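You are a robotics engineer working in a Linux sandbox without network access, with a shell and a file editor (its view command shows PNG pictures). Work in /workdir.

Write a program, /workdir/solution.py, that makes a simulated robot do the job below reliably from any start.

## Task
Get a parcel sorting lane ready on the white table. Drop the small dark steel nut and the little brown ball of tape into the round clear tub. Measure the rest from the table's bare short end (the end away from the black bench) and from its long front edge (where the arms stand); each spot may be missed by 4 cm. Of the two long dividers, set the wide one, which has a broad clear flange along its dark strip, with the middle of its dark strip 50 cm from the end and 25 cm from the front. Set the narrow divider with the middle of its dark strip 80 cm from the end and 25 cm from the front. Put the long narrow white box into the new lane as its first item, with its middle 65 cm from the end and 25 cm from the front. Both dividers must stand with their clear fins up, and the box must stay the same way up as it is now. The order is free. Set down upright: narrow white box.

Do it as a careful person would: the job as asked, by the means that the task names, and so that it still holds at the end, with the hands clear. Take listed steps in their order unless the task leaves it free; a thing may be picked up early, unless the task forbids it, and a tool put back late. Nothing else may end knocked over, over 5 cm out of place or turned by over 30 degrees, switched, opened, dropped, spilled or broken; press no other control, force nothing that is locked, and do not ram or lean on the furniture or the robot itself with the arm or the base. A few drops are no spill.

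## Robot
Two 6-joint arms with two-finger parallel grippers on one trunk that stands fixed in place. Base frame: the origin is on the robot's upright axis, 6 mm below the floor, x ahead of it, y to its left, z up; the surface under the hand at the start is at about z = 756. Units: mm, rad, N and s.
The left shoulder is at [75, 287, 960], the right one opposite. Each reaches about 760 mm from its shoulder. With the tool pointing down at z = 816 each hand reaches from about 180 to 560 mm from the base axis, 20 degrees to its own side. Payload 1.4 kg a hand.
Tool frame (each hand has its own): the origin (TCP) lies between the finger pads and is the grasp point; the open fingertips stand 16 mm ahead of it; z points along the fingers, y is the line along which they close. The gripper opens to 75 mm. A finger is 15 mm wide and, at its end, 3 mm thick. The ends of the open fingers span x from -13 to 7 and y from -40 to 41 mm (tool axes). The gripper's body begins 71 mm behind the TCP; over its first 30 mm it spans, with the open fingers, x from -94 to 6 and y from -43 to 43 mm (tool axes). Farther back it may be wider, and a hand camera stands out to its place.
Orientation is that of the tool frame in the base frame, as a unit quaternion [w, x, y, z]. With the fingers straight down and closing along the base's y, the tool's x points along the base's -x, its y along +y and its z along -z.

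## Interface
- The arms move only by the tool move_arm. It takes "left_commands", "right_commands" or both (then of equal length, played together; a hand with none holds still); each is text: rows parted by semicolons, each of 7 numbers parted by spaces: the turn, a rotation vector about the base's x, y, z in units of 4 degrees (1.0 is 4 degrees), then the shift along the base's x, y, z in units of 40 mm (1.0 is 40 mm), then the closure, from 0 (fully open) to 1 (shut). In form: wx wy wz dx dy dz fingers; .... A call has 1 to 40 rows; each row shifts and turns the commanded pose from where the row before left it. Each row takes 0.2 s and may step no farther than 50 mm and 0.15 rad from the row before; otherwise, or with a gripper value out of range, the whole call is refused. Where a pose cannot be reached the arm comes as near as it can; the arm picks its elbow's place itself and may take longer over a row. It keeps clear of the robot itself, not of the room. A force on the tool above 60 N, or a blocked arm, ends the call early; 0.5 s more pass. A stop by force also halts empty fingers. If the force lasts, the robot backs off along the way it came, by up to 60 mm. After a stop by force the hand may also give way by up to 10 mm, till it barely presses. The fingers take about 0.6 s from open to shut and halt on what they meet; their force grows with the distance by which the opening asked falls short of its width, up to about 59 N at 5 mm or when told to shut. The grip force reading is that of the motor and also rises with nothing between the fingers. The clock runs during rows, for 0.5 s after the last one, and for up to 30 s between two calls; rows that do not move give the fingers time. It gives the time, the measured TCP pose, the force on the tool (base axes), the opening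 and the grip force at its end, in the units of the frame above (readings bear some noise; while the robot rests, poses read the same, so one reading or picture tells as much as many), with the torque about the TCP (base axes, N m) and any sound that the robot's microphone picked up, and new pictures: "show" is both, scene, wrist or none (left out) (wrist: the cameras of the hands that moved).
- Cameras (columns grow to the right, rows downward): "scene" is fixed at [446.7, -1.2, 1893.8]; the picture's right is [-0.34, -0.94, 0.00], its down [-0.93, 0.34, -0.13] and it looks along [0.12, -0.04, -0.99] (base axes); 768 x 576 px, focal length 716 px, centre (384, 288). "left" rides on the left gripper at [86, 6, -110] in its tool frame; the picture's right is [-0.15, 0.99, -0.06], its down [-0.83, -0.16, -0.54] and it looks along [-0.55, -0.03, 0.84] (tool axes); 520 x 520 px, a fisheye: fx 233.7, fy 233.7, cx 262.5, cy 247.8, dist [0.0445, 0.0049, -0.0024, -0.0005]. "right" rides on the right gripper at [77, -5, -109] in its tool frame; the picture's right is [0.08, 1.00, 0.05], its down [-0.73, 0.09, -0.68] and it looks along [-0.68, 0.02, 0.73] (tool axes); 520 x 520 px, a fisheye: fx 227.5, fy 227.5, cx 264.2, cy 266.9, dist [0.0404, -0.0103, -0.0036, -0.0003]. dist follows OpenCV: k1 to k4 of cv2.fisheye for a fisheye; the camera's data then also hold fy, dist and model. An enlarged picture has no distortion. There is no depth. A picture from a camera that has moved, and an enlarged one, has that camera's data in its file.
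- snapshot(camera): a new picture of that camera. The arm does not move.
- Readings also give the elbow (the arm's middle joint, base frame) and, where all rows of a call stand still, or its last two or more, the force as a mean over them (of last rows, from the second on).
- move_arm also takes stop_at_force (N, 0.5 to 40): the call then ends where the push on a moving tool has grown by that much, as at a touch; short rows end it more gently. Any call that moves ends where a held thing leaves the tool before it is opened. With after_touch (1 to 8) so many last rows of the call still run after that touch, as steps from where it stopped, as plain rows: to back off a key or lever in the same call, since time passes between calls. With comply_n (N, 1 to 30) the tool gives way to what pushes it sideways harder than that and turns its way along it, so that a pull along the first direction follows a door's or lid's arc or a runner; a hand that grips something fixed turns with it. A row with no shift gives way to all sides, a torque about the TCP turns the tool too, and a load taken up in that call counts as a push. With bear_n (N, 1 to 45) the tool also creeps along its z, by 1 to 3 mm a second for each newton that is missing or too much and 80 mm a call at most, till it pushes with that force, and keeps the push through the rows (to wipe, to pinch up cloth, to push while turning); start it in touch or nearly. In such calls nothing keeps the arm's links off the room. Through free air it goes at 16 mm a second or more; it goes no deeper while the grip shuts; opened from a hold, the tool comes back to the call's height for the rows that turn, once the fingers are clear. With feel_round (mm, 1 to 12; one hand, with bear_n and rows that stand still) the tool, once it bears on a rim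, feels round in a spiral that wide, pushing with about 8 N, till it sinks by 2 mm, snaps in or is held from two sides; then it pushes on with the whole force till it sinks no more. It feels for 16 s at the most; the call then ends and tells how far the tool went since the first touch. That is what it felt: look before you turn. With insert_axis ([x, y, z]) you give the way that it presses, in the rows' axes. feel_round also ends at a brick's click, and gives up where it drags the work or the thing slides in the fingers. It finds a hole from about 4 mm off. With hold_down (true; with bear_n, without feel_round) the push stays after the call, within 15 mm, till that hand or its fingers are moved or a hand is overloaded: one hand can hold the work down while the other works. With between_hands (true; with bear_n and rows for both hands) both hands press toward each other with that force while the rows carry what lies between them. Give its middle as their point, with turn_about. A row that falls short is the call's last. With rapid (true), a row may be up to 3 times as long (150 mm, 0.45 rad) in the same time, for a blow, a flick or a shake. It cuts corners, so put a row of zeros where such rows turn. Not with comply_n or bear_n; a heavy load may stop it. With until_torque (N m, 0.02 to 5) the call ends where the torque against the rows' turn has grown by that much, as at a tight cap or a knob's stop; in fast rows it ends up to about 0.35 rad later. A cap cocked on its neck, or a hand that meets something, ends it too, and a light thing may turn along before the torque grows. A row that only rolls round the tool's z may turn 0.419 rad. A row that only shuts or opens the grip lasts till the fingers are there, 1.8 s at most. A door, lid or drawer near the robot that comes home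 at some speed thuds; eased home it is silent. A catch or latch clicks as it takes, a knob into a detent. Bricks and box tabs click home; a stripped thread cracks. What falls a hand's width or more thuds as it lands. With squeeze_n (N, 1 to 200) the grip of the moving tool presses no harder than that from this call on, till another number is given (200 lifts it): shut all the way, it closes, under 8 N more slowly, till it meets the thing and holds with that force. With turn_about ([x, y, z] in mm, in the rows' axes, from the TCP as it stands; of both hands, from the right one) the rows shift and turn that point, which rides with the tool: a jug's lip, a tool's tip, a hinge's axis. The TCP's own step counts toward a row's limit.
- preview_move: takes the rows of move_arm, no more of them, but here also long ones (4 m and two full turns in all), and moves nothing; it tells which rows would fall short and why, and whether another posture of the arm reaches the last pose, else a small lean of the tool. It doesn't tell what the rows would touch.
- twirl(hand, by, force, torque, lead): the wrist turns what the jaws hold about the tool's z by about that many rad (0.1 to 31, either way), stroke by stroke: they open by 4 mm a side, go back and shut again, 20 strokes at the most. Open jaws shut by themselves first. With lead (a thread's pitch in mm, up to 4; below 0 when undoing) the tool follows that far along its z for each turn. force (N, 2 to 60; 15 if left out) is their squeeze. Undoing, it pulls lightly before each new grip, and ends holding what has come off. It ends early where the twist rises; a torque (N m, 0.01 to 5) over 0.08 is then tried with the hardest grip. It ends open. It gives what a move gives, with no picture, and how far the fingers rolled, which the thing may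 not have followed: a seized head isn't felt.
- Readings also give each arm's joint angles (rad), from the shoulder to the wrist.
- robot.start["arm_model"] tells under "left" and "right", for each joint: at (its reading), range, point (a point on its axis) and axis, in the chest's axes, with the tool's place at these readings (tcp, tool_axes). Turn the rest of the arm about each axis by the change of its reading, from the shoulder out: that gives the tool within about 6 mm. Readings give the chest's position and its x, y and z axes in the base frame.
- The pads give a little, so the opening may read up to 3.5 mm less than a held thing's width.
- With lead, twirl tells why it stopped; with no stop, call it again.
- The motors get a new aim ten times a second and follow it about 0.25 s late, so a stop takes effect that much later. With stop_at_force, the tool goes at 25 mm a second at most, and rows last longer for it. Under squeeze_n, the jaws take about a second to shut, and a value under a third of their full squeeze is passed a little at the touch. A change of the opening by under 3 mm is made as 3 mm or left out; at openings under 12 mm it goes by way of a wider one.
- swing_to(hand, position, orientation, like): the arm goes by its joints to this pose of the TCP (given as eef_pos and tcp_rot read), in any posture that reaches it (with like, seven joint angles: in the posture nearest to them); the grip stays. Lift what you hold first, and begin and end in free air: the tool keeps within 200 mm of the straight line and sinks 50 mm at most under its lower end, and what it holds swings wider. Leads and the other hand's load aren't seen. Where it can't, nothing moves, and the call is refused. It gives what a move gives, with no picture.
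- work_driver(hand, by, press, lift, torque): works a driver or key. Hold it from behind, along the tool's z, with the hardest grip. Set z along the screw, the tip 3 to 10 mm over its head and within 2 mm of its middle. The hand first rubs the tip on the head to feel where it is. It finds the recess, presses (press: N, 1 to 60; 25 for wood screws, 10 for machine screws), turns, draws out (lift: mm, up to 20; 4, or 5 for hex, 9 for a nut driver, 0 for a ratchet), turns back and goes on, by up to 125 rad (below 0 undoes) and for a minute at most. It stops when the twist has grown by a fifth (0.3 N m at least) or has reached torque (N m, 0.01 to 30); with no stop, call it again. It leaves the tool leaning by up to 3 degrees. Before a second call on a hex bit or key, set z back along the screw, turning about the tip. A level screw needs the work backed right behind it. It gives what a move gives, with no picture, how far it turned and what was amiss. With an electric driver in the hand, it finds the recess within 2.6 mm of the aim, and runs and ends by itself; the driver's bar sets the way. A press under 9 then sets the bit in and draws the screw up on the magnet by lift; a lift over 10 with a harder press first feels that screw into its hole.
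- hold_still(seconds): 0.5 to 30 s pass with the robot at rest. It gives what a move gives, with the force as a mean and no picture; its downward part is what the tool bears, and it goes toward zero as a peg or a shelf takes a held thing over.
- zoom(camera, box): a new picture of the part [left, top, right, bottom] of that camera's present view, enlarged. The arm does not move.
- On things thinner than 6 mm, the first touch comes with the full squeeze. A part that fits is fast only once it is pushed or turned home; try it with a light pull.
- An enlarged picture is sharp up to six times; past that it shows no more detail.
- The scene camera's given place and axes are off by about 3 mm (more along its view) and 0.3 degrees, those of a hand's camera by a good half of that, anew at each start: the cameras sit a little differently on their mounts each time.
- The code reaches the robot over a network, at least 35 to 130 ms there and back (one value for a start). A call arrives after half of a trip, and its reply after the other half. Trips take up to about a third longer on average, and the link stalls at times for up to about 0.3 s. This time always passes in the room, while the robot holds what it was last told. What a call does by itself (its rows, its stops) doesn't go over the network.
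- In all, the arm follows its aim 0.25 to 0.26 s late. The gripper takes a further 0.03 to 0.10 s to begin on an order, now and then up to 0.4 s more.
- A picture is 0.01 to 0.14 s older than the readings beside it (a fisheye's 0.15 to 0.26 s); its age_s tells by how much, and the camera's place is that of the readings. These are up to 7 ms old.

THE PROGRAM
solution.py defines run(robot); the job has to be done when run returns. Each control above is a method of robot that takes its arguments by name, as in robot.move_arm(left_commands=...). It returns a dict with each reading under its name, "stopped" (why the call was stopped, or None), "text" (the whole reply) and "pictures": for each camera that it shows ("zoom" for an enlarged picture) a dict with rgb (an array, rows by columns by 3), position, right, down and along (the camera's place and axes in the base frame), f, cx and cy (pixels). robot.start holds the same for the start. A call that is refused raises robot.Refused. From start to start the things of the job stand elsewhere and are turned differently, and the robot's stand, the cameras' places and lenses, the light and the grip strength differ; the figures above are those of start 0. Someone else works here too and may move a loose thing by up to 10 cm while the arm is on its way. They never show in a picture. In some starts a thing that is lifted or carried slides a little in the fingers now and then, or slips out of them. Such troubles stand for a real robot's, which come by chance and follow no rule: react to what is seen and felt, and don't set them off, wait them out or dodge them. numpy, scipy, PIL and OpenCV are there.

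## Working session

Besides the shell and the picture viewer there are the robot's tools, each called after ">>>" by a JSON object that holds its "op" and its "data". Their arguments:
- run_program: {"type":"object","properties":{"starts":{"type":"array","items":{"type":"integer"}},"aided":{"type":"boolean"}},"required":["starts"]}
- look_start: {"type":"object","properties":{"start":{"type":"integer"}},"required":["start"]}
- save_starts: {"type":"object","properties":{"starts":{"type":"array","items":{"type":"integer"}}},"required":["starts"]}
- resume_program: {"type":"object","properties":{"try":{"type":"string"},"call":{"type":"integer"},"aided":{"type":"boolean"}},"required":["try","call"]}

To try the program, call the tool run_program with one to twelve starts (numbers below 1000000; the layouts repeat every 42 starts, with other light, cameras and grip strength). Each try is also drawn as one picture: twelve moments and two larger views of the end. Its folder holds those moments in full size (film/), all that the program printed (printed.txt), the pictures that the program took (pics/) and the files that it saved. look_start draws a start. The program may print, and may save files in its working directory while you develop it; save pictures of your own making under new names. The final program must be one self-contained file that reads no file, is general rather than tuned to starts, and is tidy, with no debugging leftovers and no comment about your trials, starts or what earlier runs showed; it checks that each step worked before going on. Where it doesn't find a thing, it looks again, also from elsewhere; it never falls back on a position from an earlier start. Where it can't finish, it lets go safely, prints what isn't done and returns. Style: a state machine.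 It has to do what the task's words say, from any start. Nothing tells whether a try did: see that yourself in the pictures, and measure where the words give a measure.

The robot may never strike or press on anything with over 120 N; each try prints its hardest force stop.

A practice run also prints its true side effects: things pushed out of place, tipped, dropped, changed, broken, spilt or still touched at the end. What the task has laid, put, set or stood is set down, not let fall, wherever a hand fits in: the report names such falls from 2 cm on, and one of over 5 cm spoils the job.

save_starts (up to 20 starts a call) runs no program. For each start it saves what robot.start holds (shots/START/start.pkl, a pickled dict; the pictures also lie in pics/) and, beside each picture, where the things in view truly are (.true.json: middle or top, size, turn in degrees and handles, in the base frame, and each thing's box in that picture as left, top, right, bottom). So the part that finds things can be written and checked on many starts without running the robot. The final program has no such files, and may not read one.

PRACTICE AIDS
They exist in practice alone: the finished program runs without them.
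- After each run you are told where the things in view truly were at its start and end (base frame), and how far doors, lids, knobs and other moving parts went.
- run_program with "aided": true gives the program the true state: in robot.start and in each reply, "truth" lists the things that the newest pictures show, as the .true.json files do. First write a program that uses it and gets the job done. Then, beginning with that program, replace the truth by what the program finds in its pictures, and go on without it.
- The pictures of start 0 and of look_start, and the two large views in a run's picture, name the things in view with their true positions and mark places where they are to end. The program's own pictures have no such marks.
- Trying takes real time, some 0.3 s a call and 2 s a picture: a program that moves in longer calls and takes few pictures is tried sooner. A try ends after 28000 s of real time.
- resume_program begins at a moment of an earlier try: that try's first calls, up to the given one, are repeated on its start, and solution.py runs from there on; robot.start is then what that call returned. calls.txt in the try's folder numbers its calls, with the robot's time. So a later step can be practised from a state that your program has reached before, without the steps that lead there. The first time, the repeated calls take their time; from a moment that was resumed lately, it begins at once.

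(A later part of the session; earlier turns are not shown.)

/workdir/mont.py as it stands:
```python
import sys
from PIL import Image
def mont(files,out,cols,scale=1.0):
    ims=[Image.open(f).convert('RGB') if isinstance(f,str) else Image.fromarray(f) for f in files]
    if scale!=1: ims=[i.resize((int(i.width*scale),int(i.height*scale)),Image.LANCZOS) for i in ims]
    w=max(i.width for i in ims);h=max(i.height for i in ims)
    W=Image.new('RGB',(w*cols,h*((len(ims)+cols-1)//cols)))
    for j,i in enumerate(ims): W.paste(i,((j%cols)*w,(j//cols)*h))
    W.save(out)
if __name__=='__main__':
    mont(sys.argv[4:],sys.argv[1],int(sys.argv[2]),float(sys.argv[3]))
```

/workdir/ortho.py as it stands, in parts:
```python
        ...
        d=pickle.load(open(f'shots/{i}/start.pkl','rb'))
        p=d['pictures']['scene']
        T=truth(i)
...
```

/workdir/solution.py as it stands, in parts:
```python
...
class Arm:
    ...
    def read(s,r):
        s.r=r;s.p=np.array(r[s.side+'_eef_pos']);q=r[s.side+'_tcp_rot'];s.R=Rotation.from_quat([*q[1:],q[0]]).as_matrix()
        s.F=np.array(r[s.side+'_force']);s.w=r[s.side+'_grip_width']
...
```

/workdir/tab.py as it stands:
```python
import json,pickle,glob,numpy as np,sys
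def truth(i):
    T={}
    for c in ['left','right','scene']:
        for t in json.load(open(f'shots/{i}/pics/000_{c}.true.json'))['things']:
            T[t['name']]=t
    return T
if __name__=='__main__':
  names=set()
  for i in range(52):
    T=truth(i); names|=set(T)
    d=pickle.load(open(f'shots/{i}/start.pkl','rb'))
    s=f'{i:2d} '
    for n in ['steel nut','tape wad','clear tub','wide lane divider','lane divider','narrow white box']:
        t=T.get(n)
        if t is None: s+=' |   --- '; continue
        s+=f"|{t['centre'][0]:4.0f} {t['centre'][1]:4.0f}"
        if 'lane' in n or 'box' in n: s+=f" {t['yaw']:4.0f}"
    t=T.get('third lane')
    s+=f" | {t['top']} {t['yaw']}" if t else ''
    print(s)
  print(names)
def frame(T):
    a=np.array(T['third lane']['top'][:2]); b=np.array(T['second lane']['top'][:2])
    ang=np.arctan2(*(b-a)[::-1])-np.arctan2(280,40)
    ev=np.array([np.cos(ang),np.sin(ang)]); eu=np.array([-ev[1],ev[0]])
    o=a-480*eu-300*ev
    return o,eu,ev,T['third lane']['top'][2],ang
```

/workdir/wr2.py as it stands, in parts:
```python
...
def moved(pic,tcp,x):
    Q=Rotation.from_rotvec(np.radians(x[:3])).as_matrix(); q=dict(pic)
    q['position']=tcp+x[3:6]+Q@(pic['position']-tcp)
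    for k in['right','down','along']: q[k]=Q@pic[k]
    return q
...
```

View /workdir/view/b.png

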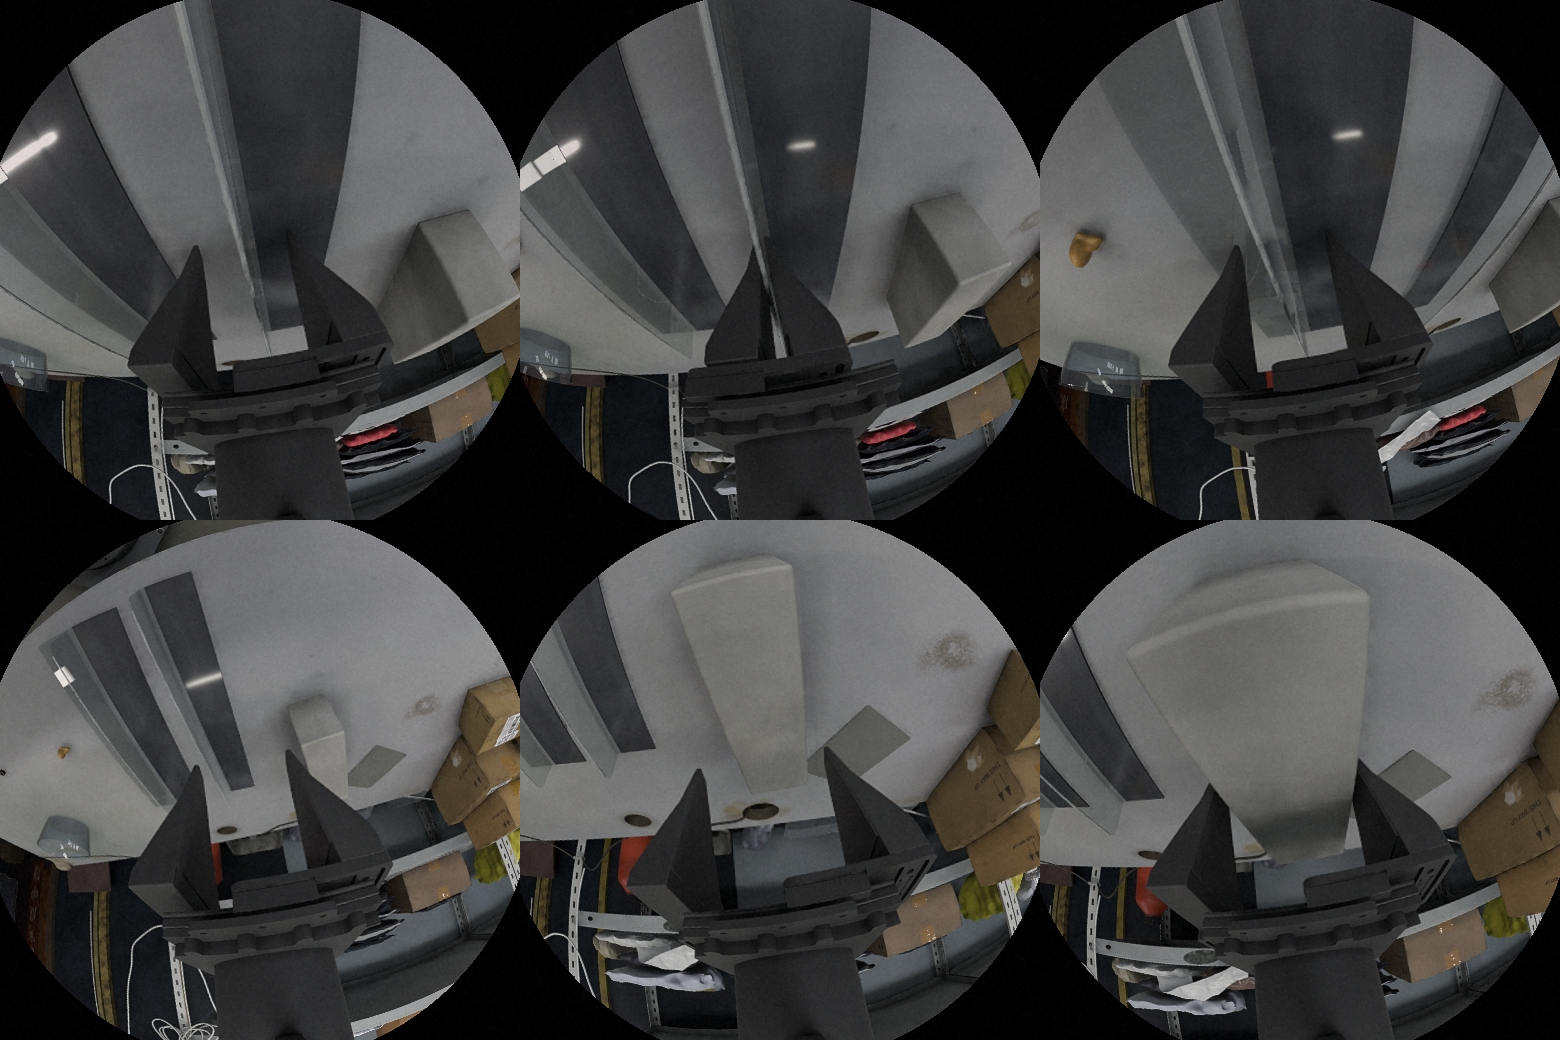

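```bash
cd /workdir; mkdir -p src; cat > src/1_head.py <<'E'
"""Get a parcel sorting lane ready.

The job runs as a state machine (class Job).  The scene camera finds the table's
edges and the things on it, a hand's camera guides each grasp, and everything is
surveyed again after each step.  Lengths are in mm, angles in rad, forces in N.
"""
from dataclasses import dataclass, replace
from enum import Enum, auto
from itertools import product

import cv2
import numpy as np
from scipy.ndimage import gaussian_filter1d
from scipy.optimize import least_squares
from scipy.sparse import coo_matrix
from scipy.sparse.csgraph import dijkstra
from scipy.spatial.transform import Rotation

NUT, WAD, TUB = "steel nut", "ball of tape", "tub"
WIDE, NARROW, BOX = "wide divider", "narrow divider", "white box"

# Where the things go: (from the bare end, from the front edge).
SPOTS = {WIDE: (500.0, 250.0), BOX: (650.0, 250.0), NARROW: (800.0, 250.0)}
ALLOWED_MISS = 40.0

# Rough shapes (length, width, height) that the pictures refine.  A divider's
# width is that of its dark strip; its fin and clear flange lie beside that.
SHAPES = {NUT: (15, 15, 7), WAD: (30, 26, 22), TUB: (148, 148, 76),
          WIDE: (398, 60, 47), NARROW: (398, 52, 47), BOX: (200, 62, 85)}
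FLANGE = {WIDE: 56.0, NARROW: 9.0}
FIN_GAP = {WIDE: 8.0, NARROW: 4.0}
STRIP_TOP = 2.0
TUB_TAPER = 0.78
TABLE_DEPTH = 700.0
TABLE_HEIGHT_GUESS = 750.0

# The plate under the shoulders: lowest and highest corner.
PLATE = np.array([[-70.0, -427.0, 818.0], [172.0, 427.0, 872.0]])

UP = np.array([0.0, 0.0, 1.0])
DEG = np.pi / 180


# ---------------------------------------------------------------- geometry

def norm(v):
    return np.linalg.norm(v, axis=-1)


def unit(v):
    return v / (norm(v)[..., None] + 1e-12)


def dot(a, b):
    return (a * b).sum(-1)


def wrap(angle, period=2 * np.pi):
    return (angle + period / 2) % period - period / 2


def turned(yaw, ahead, left=0.0, up=0.0):
    """The vector (ahead, left, up), turned about the vertical by yaw."""
    c, s = np.cos(yaw), np.sin(yaw)
    return np.stack(np.broadcast_arrays(c * ahead - s * left, s * ahead + c * left, up), -1)


def rotation(vector):
    return Rotation.from_rotvec(vector).as_matrix()


def rotation_vector(matrix):
    return Rotation.from_matrix(matrix).as_rotvec()


@dataclass
class Table:
    corner: np.ndarray      # on the top, where the front edge meets the bare end
    yaw: float              # from the front edge inward

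    def point(self, from_end, from_front, height=0.0):
        return self.corner + turned(self.yaw, from_front, from_end, height)

    def measure(self, point):
        """(from the bare end, from the front edge)"""
        offset = point - self.corner
        return np.stack([offset @ turned(self.yaw, 0, 1), offset @ turned(self.yaw, 1)], -1)


@dataclass
class Thing:
    """A thing that stands on the table.  A divider has its fin on its right."""
    name: str
    centre: np.ndarray      # of its foot
    yaw: float              # of its length
    length: float
    width: float
    height: float

    def point(self, ahead=0.0, left=0.0, up=0.0):
        return self.centre + turned(self.yaw, ahead, left, up)

    def moved(self, dx, dy, dz=0.0, turn=0.0):
        return replace(self, centre=self.centre + [dx, dy, dz], yaw=self.yaw + turn)

    def edges(self):
        """What a camera sees of its outline: points, and tangents with the brighter side left."""
        if self.name == TUB:
            angles = np.arange(0, 360, 6) * DEG
            return (self.centre + turned(angles, self.width / 2, 0, self.height),
                    turned(angles, 0, -1))
        ahead, left, heading = rectangle(self.length, self.width, 7.0)
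        if self.name == BOX:
            return self.point(ahead, left, self.height), turned(self.yaw + heading, 1)
        return self.point(ahead, left, STRIP_TOP), turned(self.yaw + heading, -1)

    def footprint(self):
        """Points round its foot, as (ahead, left) of its centre."""
        flange = FLANGE.get(self.name, 0.0)
        ahead, left, _ = rectangle(self.length, self.width + flange, 12.0, inset=0.0)
        return ahead, left - flange / 2

    def distance(self, points):
        """How far the points are from its body."""
        offset = points - self.centre
        height = offset[..., 2]
        if self.name in (TUB, NUT, WAD):
            foot = TUB_TAPER if self.name == TUB else 1.0
            radius = self.length / 2 * np.interp(height, [0, self.height], [foot, 1])
            beside = norm(offset[..., :2]) - radius
        else:
            flange = FLANGE.get(self.name, 0.0)
            along = abs(offset @ turned(self.yaw, 1)) - self.length / 2
            across = abs(offset @ turned(self.yaw, 0, 1) + flange / 2) - (self.width + flange) / 2
            beside = corner_distance(along, across)
        return corner_distance(beside, height - self.height)


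def corner_distance(a, b):
    """Signed distance from the quadrant where both a and b are negative."""
    return np.hypot(np.maximum(a, 0), np.maximum(b, 0)) + np.minimum(np.maximum(a, b), 0)


def plate_distance(points):
    outside = np.maximum(PLATE[0] - points, points - PLATE[1])
    return norm(np.maximum(outside, 0)) + np.minimum(outside.max(-1), 0)


def rectangle(length, width, spacing, inset=5.0):
    """Points anticlockwise round a rectangle: ahead, left, and the heading of their side."""
    corners = np.array([[-1, -1], [1, -1], [1, 1], [-1, 1], [-1, -1]]) * [length / 2, width / 2]
    counts = [round(length / spacing / 8) * 8, 8]
    rows = []
    for side in range(4):
        a, b = corners[side], corners[side + 1]
        margin = unit(b - a) * inset
        points = np.linspace(a + margin, b - margin, counts[side % 2])
        rows.append(np.c_[points, np.full(len(points), side * np.pi / 2)])
    return np.vstack(rows).T

E
python3 - <<'E'
import re
s=open('/workdir/src/1_head.py').read()
s=s.replace("rectangle(self.length, self.width, 7.0)","rectangle(self.length, self.width, inset=5.0)")
s=s.replace("rectangle(self.length, self.width + flange, 12.0, inset=0.0)","rectangle(self.length, self.width + flange)")
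s=s.replace("def rectangle(length, width, spacing, inset=5.0):","def rectangle(length, width, inset=0.0):")
s=s.replace("    counts = [round(length / spacing / 8) * 8, 8]\n","")
s=s.replace("counts[side % 2])","10 if side % 2 else 32)")
open('/workdir/src/1_head.py','w').write(s)
E
cat > src/2_vision.py <<'E'

# ---------------------------------------------------------------- pictures

# Weights on log(red, green, blue).
BRIGHT = np.array([1, 1, 1]) / 3
WARM = np.array([0.5, 0.5, -1.0])
ORANGE = np.array([1.0, 0.0, -1.0])
TABLE_TONE = BRIGHT - WARM
CARD_TONE = BRIGHT + 2 * WARM
TONES = {WIDE: BRIGHT, NARROW: BRIGHT, BOX: CARD_TONE, TUB: BRIGHT + WARM}


class View:
    """A picture with its camera.  What is hidden or outside it reads as NaN."""

    def __init__(self, picture):
        self.origin = np.array(picture["position"], float)
        self.axes = np.column_stack([picture[key] for key in ("right", "down", "along")])
        self.focal = np.array([picture["f"], picture.get("fy", picture["f"])])
        self.middle = np.array([picture["cx"], picture["cy"]])
        self.fisheye = picture["dist"] if picture.get("model") == "fisheye" else None
        self.log = np.log(picture["rgb"].astype(np.float32) + 8)
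        self.hidden = np.zeros(self.log.shape[:2], np.uint8)

    def project(self, points):
        local = (points - self.origin) @ self.axes
        aside = norm(local[..., :2]) + 1e-9
        angle = np.minimum(np.arctan2(aside, local[..., 2]), 1.5)
        if self.fisheye is None:
            radius = np.tan(angle)
        else:
            radius = angle * np.polyval([*self.fisheye[::-1], 1], angle ** 2)
        return self.middle + self.focal * local[..., :2] * (radius / aside)[..., None]

    def hide(self, points, margin=0.0):
        """Hide the convex body round these points, grown by a margin."""
        ball = unit(np.array([p for p in product((-1, 0, 1), repeat=3) if any(p)]))
        grown = np.asarray(points)[:, None] + margin * ball
        pixels = self.project(grown.reshape(-1, 3)).round().astype(np.int32)
        cv2.fillConvexPoly(self.hidden, cv2.convexHull(pixels), 1)

    def layer(self, tone, blur=0.6):
        image = cv2.GaussianBlur(self.log @ tone.astype(np.float32), (0, 0), blur)
        image[self.hidden > 0] = np.nan
        return image

    def sample(self, tone, points, blur=0.6):
        return read_pixels(self.layer(tone, blur), self.project(points))


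def read_pixels(image, pixels):
    return cv2.remap(image, pixels.astype(np.float32), None, cv2.INTER_LINEAR,
                     borderMode=cv2.BORDER_CONSTANT, borderValue=float("nan"))


def patch(centre, yaw, length, width, step):
    """A level grid of points round a centre; its rows run along yaw."""
    ahead = np.arange(-length / 2, length / 2 + 0.01, step)
    left = np.arange(-width / 2, width / 2 + 0.01, step)
    return centre + turned(yaw, ahead[None, :], left[:, None])


def smooth(image, size):
    """Gaussian blur that leaves NaN out."""
    known = np.isfinite(image).astype(np.float32)
    total = cv2.GaussianBlur(np.nan_to_num(image), (0, 0), size)
    return total / np.maximum(cv2.GaussianBlur(known, (0, 0), size), 1e-4)


def edge_normals(view, points, tangents):
    """Where edge points fall in the picture, and the way to their brighter side."""
    pixels = view.project(points)
    along = unit(view.project(points + tangents) - pixels)
    return pixels, np.stack([along[..., 1], -along[..., 0]], -1)


def edge_contrast(view, image, edges, gap):
    pixels, normals = edge_normals(view, *edges)
    bright, dark = read_pixels(image, np.stack([pixels + gap * normals, pixels - gap * normals]))
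    return bright - dark


def best_guesses(view, tone, model, guesses, blur, count=1):
    """The parameter sets whose modelled edges show best in the picture."""
    image = view.layer(tone, blur)
    guesses = np.array(list(guesses), float)
    scores = [np.nansum(np.tanh(edge_contrast(view, image, model(guess), 1.5 * blur) / 0.25))
              for guess in guesses]
    return guesses[np.argsort(scores)[::-1][:count]]


def trace_edges(view, image, edges, reach):
    """The strongest edge within reach (pixels) of each modelled point."""
    pixels, normals = edge_normals(view, *edges)
    offsets = np.arange(-reach - 1, reach + 1.01, 0.25)
    profile = read_pixels(image, pixels[:, None] + offsets[:, None] * normals[:, None])
    seen = np.isfinite(profile).all(1)
    rise = gaussian_filter1d(np.nan_to_num(profile[:, 8:] - profile[:, :-8]), 2, mode="nearest")
    peak = rise.argmax(1)
    found = seen & (rise.max(1) > 0.025) & (peak > 0) & (peak < rise.shape[1] - 1)
    return pixels + offsets[peak + 4, None] * normals, normals, seen, found


@dataclass
class Fit:
    values: np.ndarray
    seen: np.ndarray        # per modelled point: in view
    matched: np.ndarray     # per modelled point: on an edge of the picture

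    @property
    def support(self):
        return self.matched.sum() / max(self.seen.sum(), 1)


def fit_edges(view, tone, model, start, spread, reaches=(5, 3, 2), blur=0.7):
    """Fit the parameters of model(values) -> edges; spread says how far from zero they may lie."""
    image = view.layer(tone, blur)
    values, spread = np.array(start, float), np.array(spread, float)
    for reach in reaches:
        targets, normals, seen, found = trace_edges(view, image, model(values), reach)

        def misses(x):
            return dot(view.project(model(x)[0]) - targets, normals)

        def residuals(x):
            miss = misses(x)[found]
            return np.r_[miss / np.sqrt(1 + abs(miss) / (0.2 * reach)), x / spread]

        values = least_squares(residuals, values, x_scale=spread, loss="soft_l1").x
    return Fit(values, seen, found & (abs(misses(values)) < 0.6 * reaches[-1]))


# ---------------------------------------------------------------- finding things

def find_front_edge(view, height):
    """The table with its front edge in place, but its corner anywhere along it."""
    image = view.layer(TABLE_TONE)
    level = np.nanmedian(read_pixels(image, view.project(
        patch(np.array([500, 0, height]), 0, 400, 800, 10))))
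    inward, along = np.arange(0, 900, 4.0), np.arange(-1100, 1100, 12.0)
    best = (0, 0, 0)
    for yaw in np.arange(-65, 65.1, 0.75) * DEG:
        values = read_pixels(image, view.project(turned(yaw, inward[:, None], along, height)))
        length = 12 * np.nansum(np.clip((values[4:] - values[:-4]) / 0.15, -0.3, 1), axis=1)
        top = (abs(values - level) < 0.15).sum(1)
        behind = 1 - np.cumsum(top)[2:-2] / max(top.sum(), 1)
        scores = length * behind ** 3
        best = max(best, (scores.max(), yaw, inward[scores.argmax() + 2]))
    score, yaw, distance = best
    if score < 150:
        return None

    def edges(x):
        return (turned(yaw + x[0], distance + x[1], along, height),
                turned(yaw + x[0], 0 * along, -1))

    turn, shift = fit_edges(view, TABLE_TONE, edges, [0, 0], [0.03, 15]).values
    return Table(turned(yaw + turn, distance + shift, 0, height), yaw + turn)


def find_bare_end(view, table, start):
    """Walk along the table from start to where its top ends; the table with its corner there."""
    step = 2.0
    along, inward = np.arange(start, start - 1000, -step), np.arange(15, TABLE_DEPTH - 100, 5.0)
    values = view.sample(BRIGHT, table.point(along[:, None], inward))

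    def fall(gap):
        return np.roll(values, gap, 0) - np.roll(values, -gap, 0)

    drop = np.minimum(fall(3), np.fmin(fall(7), fall(14)))[14:-14]
    seen, falling = np.isfinite(drop).sum(1), (drop > 0.08).sum(1)
    rows = np.flatnonzero((falling >= 20) & (falling > 0.7 * seen))
    if not len(rows):
        return None
    rows = rows[rows < rows[0] + 8]
    end = np.average(along[rows + 14], weights=np.nanmedian(drop[rows], axis=1))
    return Table(table.point(end, 0), table.yaw)


def find_rectangles(view, table, tone, shape, slack, contrast, count):
    """The likeliest (centre, yaw) of a level rectangle that is brighter than its surround."""
    length, width, height = shape
    step = 2.5
    points = patch(table.point(table.measure(np.zeros(3))[0], 330, height), table.yaw,
                   1900, 1900, step)
    image = view.sample(tone, points)
    from_front = table.measure(points)[..., 1]
    image[(from_front < -120) | (from_front > TABLE_DEPTH + 30)] = np.nan
    size = len(image)
    half = [round(width / 2 / step), round(length / 2 / step)]
    found = []
    for turn in np.arange(0, 180, 800 / length):
        matrix = cv2.getRotationMatrix2D(((size - 1) / 2,) * 2, turn, 1)
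        level = cv2.warpAffine(image, matrix, (size, size), borderValue=float("nan"))
        sides = []
        for axis, sign in product((0, 1), (1, -1)):
            fall = sign * (np.roll(level, 1, axis) - np.roll(level, -1, axis))
            edge = np.nan_to_num(np.clip(fall / contrast, -0.5, 1), nan=0.3)
            window = (2 * half[1] - 1, 1) if axis == 0 else (1, 2 * half[0] - 1)
            play = (2 * slack[0] + 1, 1) if axis == 0 else (1, 2 * slack[1] + 1)
            edge = cv2.dilate(cv2.blur(edge, window), np.ones(play, np.uint8))
            sides.append(np.roll(edge, -sign * half[axis], axis))
        score = (sides[0] + sides[1] + 2 * np.minimum(sides[0], sides[1])
                 + 0.7 * (sides[2] + sides[3]))
        for _ in range(3):
            _, value, _, (column, row) = cv2.minMaxLoc(score)
            yaw = table.yaw + turn * DEG
            offset = (np.array([column, row]) - (size - 1) / 2) * step
            found.append((value, points[size // 2, size // 2] + turned(yaw, *offset), yaw))
            cv2.ellipse(score, (column, row), (2 * half[1], half[0]), 0, 0, 360, -9, -1)
    chosen = []
    for _, centre, yaw in sorted(found, key=lambda item: -item[0]):
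        if all(abs((centre - other) @ turned(other_yaw, 0, 1)) > 15 or norm(centre - other) > 60
               or abs(wrap(yaw - other_yaw, np.pi)) > 0.3 for other, other_yaw in chosen):
            chosen.append((centre, yaw))
    return [(centre - height * UP, yaw) for centre, yaw in chosen[:count]]


def fit_outline(view, thing, reaches=(4, 2.5, 2)):
    """Fit a thing's place, turn, length and width."""
    def shaped(x):
        length, width = thing.length + x[3], thing.width + x[4]
        return replace(thing.moved(x[0], x[1], turn=x[2]),
                       length=width if thing.name == TUB else length, width=width)

    spread = [15, 15, 0.1, 2, 6] if thing.name in FLANGE else [15, 15, 0.1, 15, 8]
    fit = fit_edges(view, TONES[thing.name], lambda x: shaped(x).edges(), np.zeros(5),
                    spread, reaches)
    return shaped(fit.values), fit


def middle_value(values):
    values = values[np.isfinite(values)]
    return float(np.median(values)) if len(values) else 0.0


def top_tone(view, tone, thing, height):
    """The tone of a thing's top, against that of the table round it."""
    top = patch(thing.point(up=height), thing.yaw, 0.7 * thing.length, 0.6 * thing.width, 4)
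    around = patch(thing.centre, thing.yaw, 300, 500, 10)
    return middle_value(view.sample(tone, top)) - middle_value(view.sample(tone, around))


def find_strips(view, table):
    """The two dark strips, the wider first.  Which side their fins are on is left open."""
    strips = []
    for centre, yaw in find_rectangles(view, table, -BRIGHT, (398, 56, STRIP_TOP),
                                       (1, 1), 0.25, 8):
        strip, fit = fit_outline(view, Thing(NARROW, centre, yaw, 398, 56, SHAPES[NARROW][2]))
        darkness = -top_tone(view, BRIGHT, strip, STRIP_TOP)
        if fit.support > 0.5 and fit.seen.mean() > 0.4 and darkness > 0.2 and 42 < strip.width < 70:
            strips.append((fit.matched.mean() + darkness, strip))
    chosen = []
    for _, strip in sorted(strips, key=lambda item: -item[0]):
        if all(other.distance(strip.point(np.linspace(-150, 150, 7))).min() > 10
               for other in chosen):
            chosen.append(strip)
    return sorted(chosen[:2], key=lambda strip: -strip.width)


def find_box(view, table, others):
    best_score, best = 0.0, None
    for centre, yaw in find_rectangles(view, table, CARD_TONE, SHAPES[BOX], (1, 4), 0.12, 8):
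        box, fit = fit_outline(view, Thing(BOX, centre, yaw, *SHAPES[BOX]), (6, 4, 2.5, 2))
        if (fit.support < 0.6 or fit.seen.mean() < 0.5 or not 50 < box.width < 74
                or any(other.distance(box.centre) < 15 for other in others)):
            continue
        score = fit.matched.mean() * min(top_tone(view, CARD_TONE, box, box.height), 0.25)
        if score > best_score:
            best_score, best = score, box
    return best


def find_tub(view, table, others):
    step, height = 3.0, SHAPES[TUB][2]
    points = patch(table.point(600, TABLE_DEPTH / 2, height), table.yaw,
                   TABLE_DEPTH + 100, 1300, step)
    image = view.sample(TONES[TUB], points, blur=0.8)
    slopes = np.nan_to_num(np.gradient(image))
    slopes = slopes / np.maximum(np.hypot(*slopes), 0.04)
    offsets = np.mgrid[-32:33, -32:33] * step
    radii = np.hypot(*offsets) + 1e-6
    found = []
    for radius in np.arange(63, 88, 3.0):
        ring = np.exp(-((radius - radii) / 3) ** 2)
        score = sum(cv2.filter2D(slope, -1, ring * offset / radii / ring.sum())
                    for slope, offset in zip(slopes, offsets))
        _, value, _, (column, row) = cv2.minMaxLoc(score)
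        found.append((value, radius, points[row, column] - height * UP))
    for _, radius, centre in sorted(found, key=lambda item: -item[0])[:3]:
        tub, fit = fit_outline(view, Thing(TUB, centre, 0.0, 2 * radius, 2 * radius, height), (2, 2))
        if (fit.support > 0.5 and fit.seen.mean() > 0.45
                and all(other.distance(tub.centre) > 35 for other in others)):
            return tub
    return None


def find_small(view, name, points, step):
    """Likely places of the nut or the ball of tape in a grid of table points, best first."""
    length, _, height = SHAPES[name]
    raised = points + height / 2 * UP
    orange = view.sample(ORANGE, raised)
    image = orange if name == WAD else -view.sample(BRIGHT, raised)
    core = smooth(image, length / 5 / step)
    ring = [np.roll(core, tuple(np.round(turned(angle, 1.15 * length / step)[:2]).astype(int)),
                    (0, 1)) for angle in np.arange(0, 360, 22.5) * DEG]
    score = core - np.sort(ring, axis=0)[-2 if name == NUT else -4]
    if name == NUT:
        score -= np.maximum(smooth(orange, 6 / step) - smooth(orange, 30 / step) - 0.1, 0) * 3
    score = np.where(np.isfinite(image), score, 0).astype(np.float32)
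    found = []
    for _ in range(6):
        _, value, _, (column, row) = cv2.minMaxLoc(score)
        if value < (0.15 if name == NUT else 0.25):
            break
        found.append((value, Thing(name, points[row, column], 0.0, *SHAPES[name])))
        cv2.circle(score, (column, row), round(1.5 * length / step), 0, -1)
    return found

E
cat > build.sh <<'E'
cat src/[0-9]_*.py > solution.py
E
cat > t1.py <<'E'
import sys,time,pickle,warnings
sys.path.insert(0,'.')
from solution import *
from tab import truth,frame
np.set_printoptions(suppress=True,linewidth=200,precision=0)
def sview(d):
    v=View(d['pictures']['scene'])
    v.hide(np.array(list(product(*PLATE.T))),6)
    for s,y in [('left',300),('right',-300)]:
        p=np.array(d[s+'_eef_pos']);q=d[s+'_tcp_rot'];R=Rotation.from_quat([*q[1:],q[0]]).as_matrix();e=np.array(d[s+'_elbow'])
        w=p+R@[-44,0,-240]
        v.hide([[60,y,900],e],60);v.hide([e,w,(e+w)/2+[0,0,40]],60);v.hide([w,p+R@[-44,0,-90]],75);v.hide([p+R@[0,45,0],p+R@[0,-45,0],p+R@[-44,0,-90],p+R@[86,0,-110]],30)
    return v
for i in map(int,sys.argv[1:]):
    d=pickle.load(open(f'shots/{i}/start.pkl','rb')); T=truth(i); o,eu,ev,z,ang=frame(T)
    t0=time.time(); v=sview(d); tb=find_front_edge(v,z)
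    if tb is None: print(i,'NO FRONT'); continue
    s=f'{i:2d} a{(tb.yaw-ang)/DEG:4.1f} v{tb.measure(np.r_[o+650*eu,z])[1]:3.0f}'
    st=find_strips(v,tb)
    for x,(n,w,W) in zip(st,[('wide lane divider',60,116),('lane divider',52,61)]):
        t=T[n]; a=t['yaw']*DEG; c=np.r_[t['centre'][:2],z]-turned(a,W/2-w/2)
        s+=f' |{norm(x.centre-c):3.0f} {wrap(x.yaw-a-np.pi/2,np.pi)/DEG:2.0f} {x.length:.0f} {x.width:.1f}'
    if len(st)<2: s+=' STRIPS MISSING'
    t2=find_bare_end(v,tb,min([tb.measure(x.centre)[0] for x in st]+[0])-150)
    s+=' |end '+('---' if t2 is None else f'{t2.measure(np.r_[o+250*ev,z])[0]:3.0f}')
    t2=t2 or Table(np.r_[o,z],ang)
    b=find_box(v,t2,st); t=T['narrow white box']
    s+=' |box '+('NONE' if b is None else f"{norm(b.centre[:2]-t['centre'][:2]):3.0f} {wrap(b.yaw-t['yaw']*DEG-np.pi/2,np.pi)/DEG:2.0f} {b.length-t['size'][1]:3.0f} {b.width-t['size'][0]:4.1f}")
    b=find_tub(v,t2,st); t=T['clear tub']
    s+=' |tub '+('NONE' if b is None else f"{norm(b.centre[:2]-t['centre'][:2]):3.0f} {b.width-np.mean(t['size'][:2]):3.0f}")
    for n,tn in [(NUT,'steel nut'),(WAD,'tape wad')]:
        f=find_small(v,n,patch(t2.point(600,310),t2.yaw,600,1180,1.5),1.5)
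        s+=' |'+(f"{norm(f[0][1].centre[:2]-T[tn]['centre'][:2]):3.0f}" if f and tn in T else '  ?')+' '+' '.join(f'{a:.2f}' for a,_ in f[:3])
    print(s,f'{time.time()-t0:.0f}s',flush=True)
E
sh build.sh; export OMP_NUM_THREADS=1; (python3 t1.py $(seq 0 25) > a.log 2>&1 & python3 t1.py $(seq 26 51) > b.log 2>&1; wait); cat a.log b.log
```

```text
 0 a 0.0 v  0 |  5 -0 399 59.1 |  5  0 399 47.7 |end  -4 |box   5  0  11 -1.2 |tub   4   3 |693 0.98 0.65 0.24 |  6 0.52 5s
 1 a-0.1 v  4 |  6 -0 398 58.3 |  7  0 398 49.9 |end   0 |box   6 -0  -3 -1.3 |tub   1   2 |  7 0.71 0.33 0.26 |  4 0.61 5s
 2 a-0.0 v -0 |  6  0 400 58.8 |628 89 398 55.6 |end -18 |box   5  0  -4 -1.7 |tub  14   1 | 12 0.96 0.40 0.29 | 11 0.65 5s
 3 a 0.1 v -5 |495 -78 398 55.1 |127 -12 397 54.8 |end  -8 |box   6  0  -3 -2.8 |tub   7   1 |607 1.11 0.53 0.37 |  8 0.51 5s
 4 a 0.2 v  3 |396 89 398 59.3 | 68  1 398 58.8 |end  -3 |box   2  1  -3 -0.7 |tub   3   2 |  4 0.65 0.24 0.20 |  2 0.51 4s
 5 a-0.2 v -2 |372 88 398 57.2 |480 -90 398 55.7 |end --- |box   6 -0  -1 -1.5 |tub   6   3 |  ? 0.58 0.54 0.17 |  7 0.61 4s
 6 a60.7 v 50 |695 -44 398 64.0 |418 -89 398 48.0 |end --- |box   9  0  -2 -2.0 |tub   6   2 |  ? 0.59 0.56 0.26 |  9 0.56 4s
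 7 a-0.0 v  3 |  9  0 397 58.2 |386 -90 398 54.8 |end   5 |box 478 -12  18 -5.4 |tub   9   3 |  ? 0.69 0.64 0.20 |  6 0.56 4s
 8 a 2.1 v-33 |376 89 398 58.2 | 68  0 395 55.4 |end  -1 |box   7  0  -5 -2.3 |tub   3   0 |  3 0.60 0.57 0.32 |  2 0.65 4s
 9 a 0.0 v  3 |600 89 398 54.7 |  8  0 398 50.4 |end   5 |box   7  1  -2 -1.7 |tub   8   3 |409 0.29 0.28 0.19 |  ?  4s
10 a 0.4 v  5 |  2 -0 398 59.7 |380 -89 398 52.2 |end  -3 |box   5  0  -1 -1.8 |tub   1   3 |  ? 0.82 0.62 0.32 |  2 0.49 4s
11 a 0.3 v  0 |579 89 398 57.5 | 65  1 397 47.9 |end  -6 |box   6  1  -4 -2.4 |tub   3   1 |  ? 0.85 0.73 0.44 |  4 0.60 4s
12 a-0.1 v  5 |  3  0 398 58.5 |386 90 398 51.2 |end  -9 |box   2  0  -2 -1.9 |tub   4   2 |546 1.26 0.68 0.66 |  5 0.52 4s
13 a-0.0 v  9 |550 89 398 61.5 |166  2 398 58.8 |end   7 |box  12 -0  -2 -2.1 |tub   9   1 |739 0.74 0.65 0.31 | 15 0.29 4s
14 a 1.2 v -6 |  2  0 398 58.7 |  4 -0 394 49.8 |end  -5 |box   2 -0  -4 -1.4 |tub   1   3 |  1 0.77 0.23 0.17 |  4 0.57 4s
15 a-0.2 v -3 |542 89 398 57.4 | 11 -0 398 50.0 |end --- |box  11 -0  -3 -1.8 |tub   5   2 |805 1.24 0.19 |  4 0.61 0.26 4s
16 a-0.1 v  3 |328 89 398 56.8 |  3  0 398 49.2 |end  -1 |box   2  0  -2 -1.2 |tub   2   3 |  ? 1.10 0.72 0.57 |  3 0.57 4s
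17 a-0.1 v -3 |  8 -0 398 58.8 |  9 -0 397 49.8 |end   2 |box   6 -0  -1 -1.7 |tub   9   4 |  9 0.81 0.31 0.28 |  7 0.61 5s
18 a 0.0 v -0 |508 -68 398 55.4 |  4 -0 398 48.8 |end  -7 |box   3 -0  -2 -1.9 |tub   4   3 |  ? 1.05 0.57 0.32 |  6 0.53 4s
19 a 0.0 v  6 |  4 -0 398 58.0 |  4  0 399 50.4 |end  -6 |box   2 -0  -3 -1.1 |tub   5   1 |  3 0.68 0.67 0.32 |  5 0.51 5s
20 a-0.1 v  9 |330 87 398 60.1 |  6 -0 401 47.3 |end  -0 |box   9 -0  -3 -1.5 |tub   8   2 |459 0.86 0.86 0.54 |  7 0.64 5s
21 a 3.1 v-37 |345 89 399 59.2 |  3  0 399 48.5 |end --- |box   3  0  -1 -0.6 |tub   2   3 |597 0.93 0.62 0.51 |  4 0.58 5s
22 a 3.4 v-34 |386 -85 398 64.6 |110 -5 399 59.3 |end --- |box   5  0  -1 -1.8 |tub   4   3 |  ? 0.75 0.59 0.27 |  6 0.58 0.27 5s
23 a 0.1 v  0 |590 -78 398 56.2 |  6 -0 398 46.9 |end   5 |box   7 -0  -2 -1.3 |tub   5   2 |  8 0.67 0.66 0.32 |  6 0.61 5s
24 a 1.5 v-13 |  7  0 397 58.7 |  9  0 397 51.5 |end   5 |box   8 -0  -3 -1.2 |tub   4   2 |443 1.06 0.67 0.42 |  9 0.69 0.27 5s
25 a-0.1 v -2 |677 -84 398 56.1 |584 89 398 55.6 |end  -2 |box   7 -0  -3 -1.7 |tub   4   1 |632 1.42 0.50 0.23 |  4 0.65 5s
26 a 0.2 v  5 |  4  0 399 58.5 |  3  0 399 50.3 |end  -6 |box   1 -0  -9 -1.8 |tub   3   2 |551 0.79 0.77 0.50 |  1 0.68 4s
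27 a 0.1 v -1 |  7  0 397 58.3 |  7  0 397 48.2 |end   2 |box   7 -0  -3 -1.8 |tub   5   3 |545 0.81 0.72 0.28 |  9 0.58 0.25 4s
28 a 0.0 v  1 |  4  0 393 58.9 |  2 -0 398 45.4 |end  -6 |box   8 -0   6 -1.5 |tub   3   2 |624 0.81 0.80 0.21 |  5 0.64 4s
29 a 0.1 v  1 |  2  0 398 58.0 |340 -90 398 56.4 |end  -2 |box   1  0  -1 -0.9 |tub   4   4 |517 0.82 0.67 0.18 |  2 0.46 5s
30 a 0.1 v  7 |  7 -0 398 58.8 |  8 -0 398 50.6 |end   2 |box  13  1  -3 -2.2 |tub   4   1 |  5 0.64 0.46 0.25 |  9 0.69 4s
31 a-0.3 v -0 | 10 -0 398 59.2 |399 -90 398 53.3 |end   9 |box  14  0  -6 -1.2 |tub   9   3 |442 0.70 0.61 0.47 | 11 0.56 5s
32 a-0.1 v  1 |  3 -0 398 58.6 |583 -90 398 50.8 |end  -1 |box   1 -0  -2 -1.8 |tub   2   2 |  ? 0.77 0.65 0.56 |  4 0.56 5s
33 a 0.1 v  6 |105  1 397 51.7 |633 -90 398 50.4 |end  -3 |box   4  0  -2 -2.2 |tub   2   2 |  3 0.73 0.31 0.28 |  2 0.71 4s
34 a-3.6 v-27 |  3 -1 399 59.2 |  2 -0 399 49.5 |end   4 |box   3 -1  -2 -2.0 |tub   4   2 |  3 0.74 0.50 0.29 |  2 0.60 4s
35 a-4.2 v-15 |330 -76 398 56.7 |  4  0 399 46.8 |end --- |box   3  1   0 -1.9 |tub   9   4 |  7 0.66 0.23 0.18 |  7 0.63 4s
36 a-0.3 v -1 |560 89 398 54.3 | 69  1 397 47.1 |end   2 |box   5  0  -2 -2.5 |tub   6   2 |  6 0.57 0.38 0.32 |  4 0.54 4s
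37 a51.0 v 35 |646 -36 398 66.1 |421 90 398 45.5 |end --- |box   3  0  -0 -1.2 |tub   1  -0 |  ? 0.52 0.23 0.22 |  1 0.51 4s
38 a-0.2 v  5 |  2 -0 398 59.8 | 50  0 398 50.4 |end  -2 |box   2  0  -1 -2.8 |tub   2   3 |  2 0.71 0.46 0.37 |  2 0.67 4s
39 a-2.8 v-24 |550 87 398 55.4 |174  0 392 51.3 |end --- |box   8  0  10 -1.2 |tub   1   2 |  ? 0.62 0.40 0.34 |  4 0.66 0.25 4s
40 a-0.0 v  7 |507 -86 400 58.5 |116 -4 399 58.3 |end  -2 |box   3  0  -2 -1.9 |tub   3   1 |  5 0.54 0.39 0.17 |  5 0.54 4s
41 a 0.1 v  5 |  4  0 398 59.0 |581 -90 399 53.2 |end  -8 |box   4  1  -3 -1.4 |tub   8   1 |  ? 0.96 0.66 0.23 |  6 0.56 4s
42 a-0.0 v  5 |  3 -0 398 53.7 |392 -90 399 49.8 |end   2 |box   4  0  -0 -1.6 |tub   5   2 |690 1.14 0.50 0.25 |  4 0.47 4s
43 a-0.1 v  6 |  7 -0 398 58.4 |568 -90 399 54.8 |end   3 |box   7 -0  -1 -0.8 |tub   3   4 |732 0.95 0.55 0.23 |  4 0.48 4s
44 a 0.2 v  4 |591 90 398 60.1 | 70  1 398 59.1 |end   4 |box   0  0  -0 -0.6 |tub   4   3 |  5 0.64 0.34 0.21 |  3 0.59 4s
45 a 0.2 v  6 |  8  0 398 59.3 |455 -90 398 54.6 |end   2 |box   9  0  -2 -3.0 |tub   4   2 |590 0.87 0.57 0.27 |  5 0.47 4s
46 a-0.2 v  3 |  8  0 393 58.9 |  8  0 393 50.5 |end   5 |box  10  0  -4 -1.5 |tub   6   3 |  6 0.79 0.30 0.25 |  8 0.74 5s
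47 a 0.0 v -3 | 86 -2 395 58.7 |100  2 397 58.4 |end  -2 |box 1033 26  12 -1.0 |tub   5   3 |683 0.59 0.57 0.26 |  7 0.61 5s
48 a-0.0 v  8 |  8  0 397 59.6 |438 -89 398 55.7 |end  -8 |box   8 -0  -3 -1.9 |tub   8   1 |  7 0.75 0.39 0.33 |  8 0.59 5s
49 a-0.1 v -3 | 10  0 397 58.7 |506 -89 398 55.4 |end   4 |box  10  0  -3 -1.4 |tub   9   3 | 10 0.79 0.25 0.21 |  9 0.73 0.41 0.38 5s
50 a 3.3 v-22 |447 89 399 62.8 |420 -90 398 54.3 |end   2 |box   6  1  -2 -2.3 |tub   1   1 |  2 0.58 0.31 0.29 |  4 0.48 4s
51 a-0.1 v -2 |  8 -0 398 58.9 |  8  0 398 50.1 |end   3 |box   7  1  -2 -2.0 |tub   7   3 |650 0.98 0.66 0.32 |  9 0.31 5s
```

```bash
cd /workdir; cat > t2.py <<'E'
import sys; a=sys.argv[1:]; sys.argv=sys.argv[:1]
from t1 import *
from mont import mont
ims=[]
for i in map(int,a):
    d=pickle.load(open(f'shots/{i}/start.pkl','rb')); T=truth(i); o,eu,ev,z,ang=frame(T); v=sview(d); t2=Table(np.r_[o,z],ang)
    im=d['pictures']['scene']['rgb'].copy(); im[v.hidden>0]//=2
    for s,t in find_small(v,NUT,patch(t2.point(600,310),t2.yaw,600,1180,1.5),1.5):
        c=tuple(v.project(t.centre).astype(int).tolist()); cv2.circle(im,c,9,(255,0,0)); cv2.putText(im,f'{s:.2f}',(c[0]+10,c[1]),0,0.4,(255,255,0))
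    w=np.clip(128+np.nan_to_num(v.layer(-WARM)-np.nanmedian(v.layer(-WARM)))*500,0,255).astype(np.uint8)
    ims+=[im,np.dstack([w]*3)]
mont(ims,'view/a.png',2,0.9)
E
python3 t2.py 21 6
```

```text
(no output)
```

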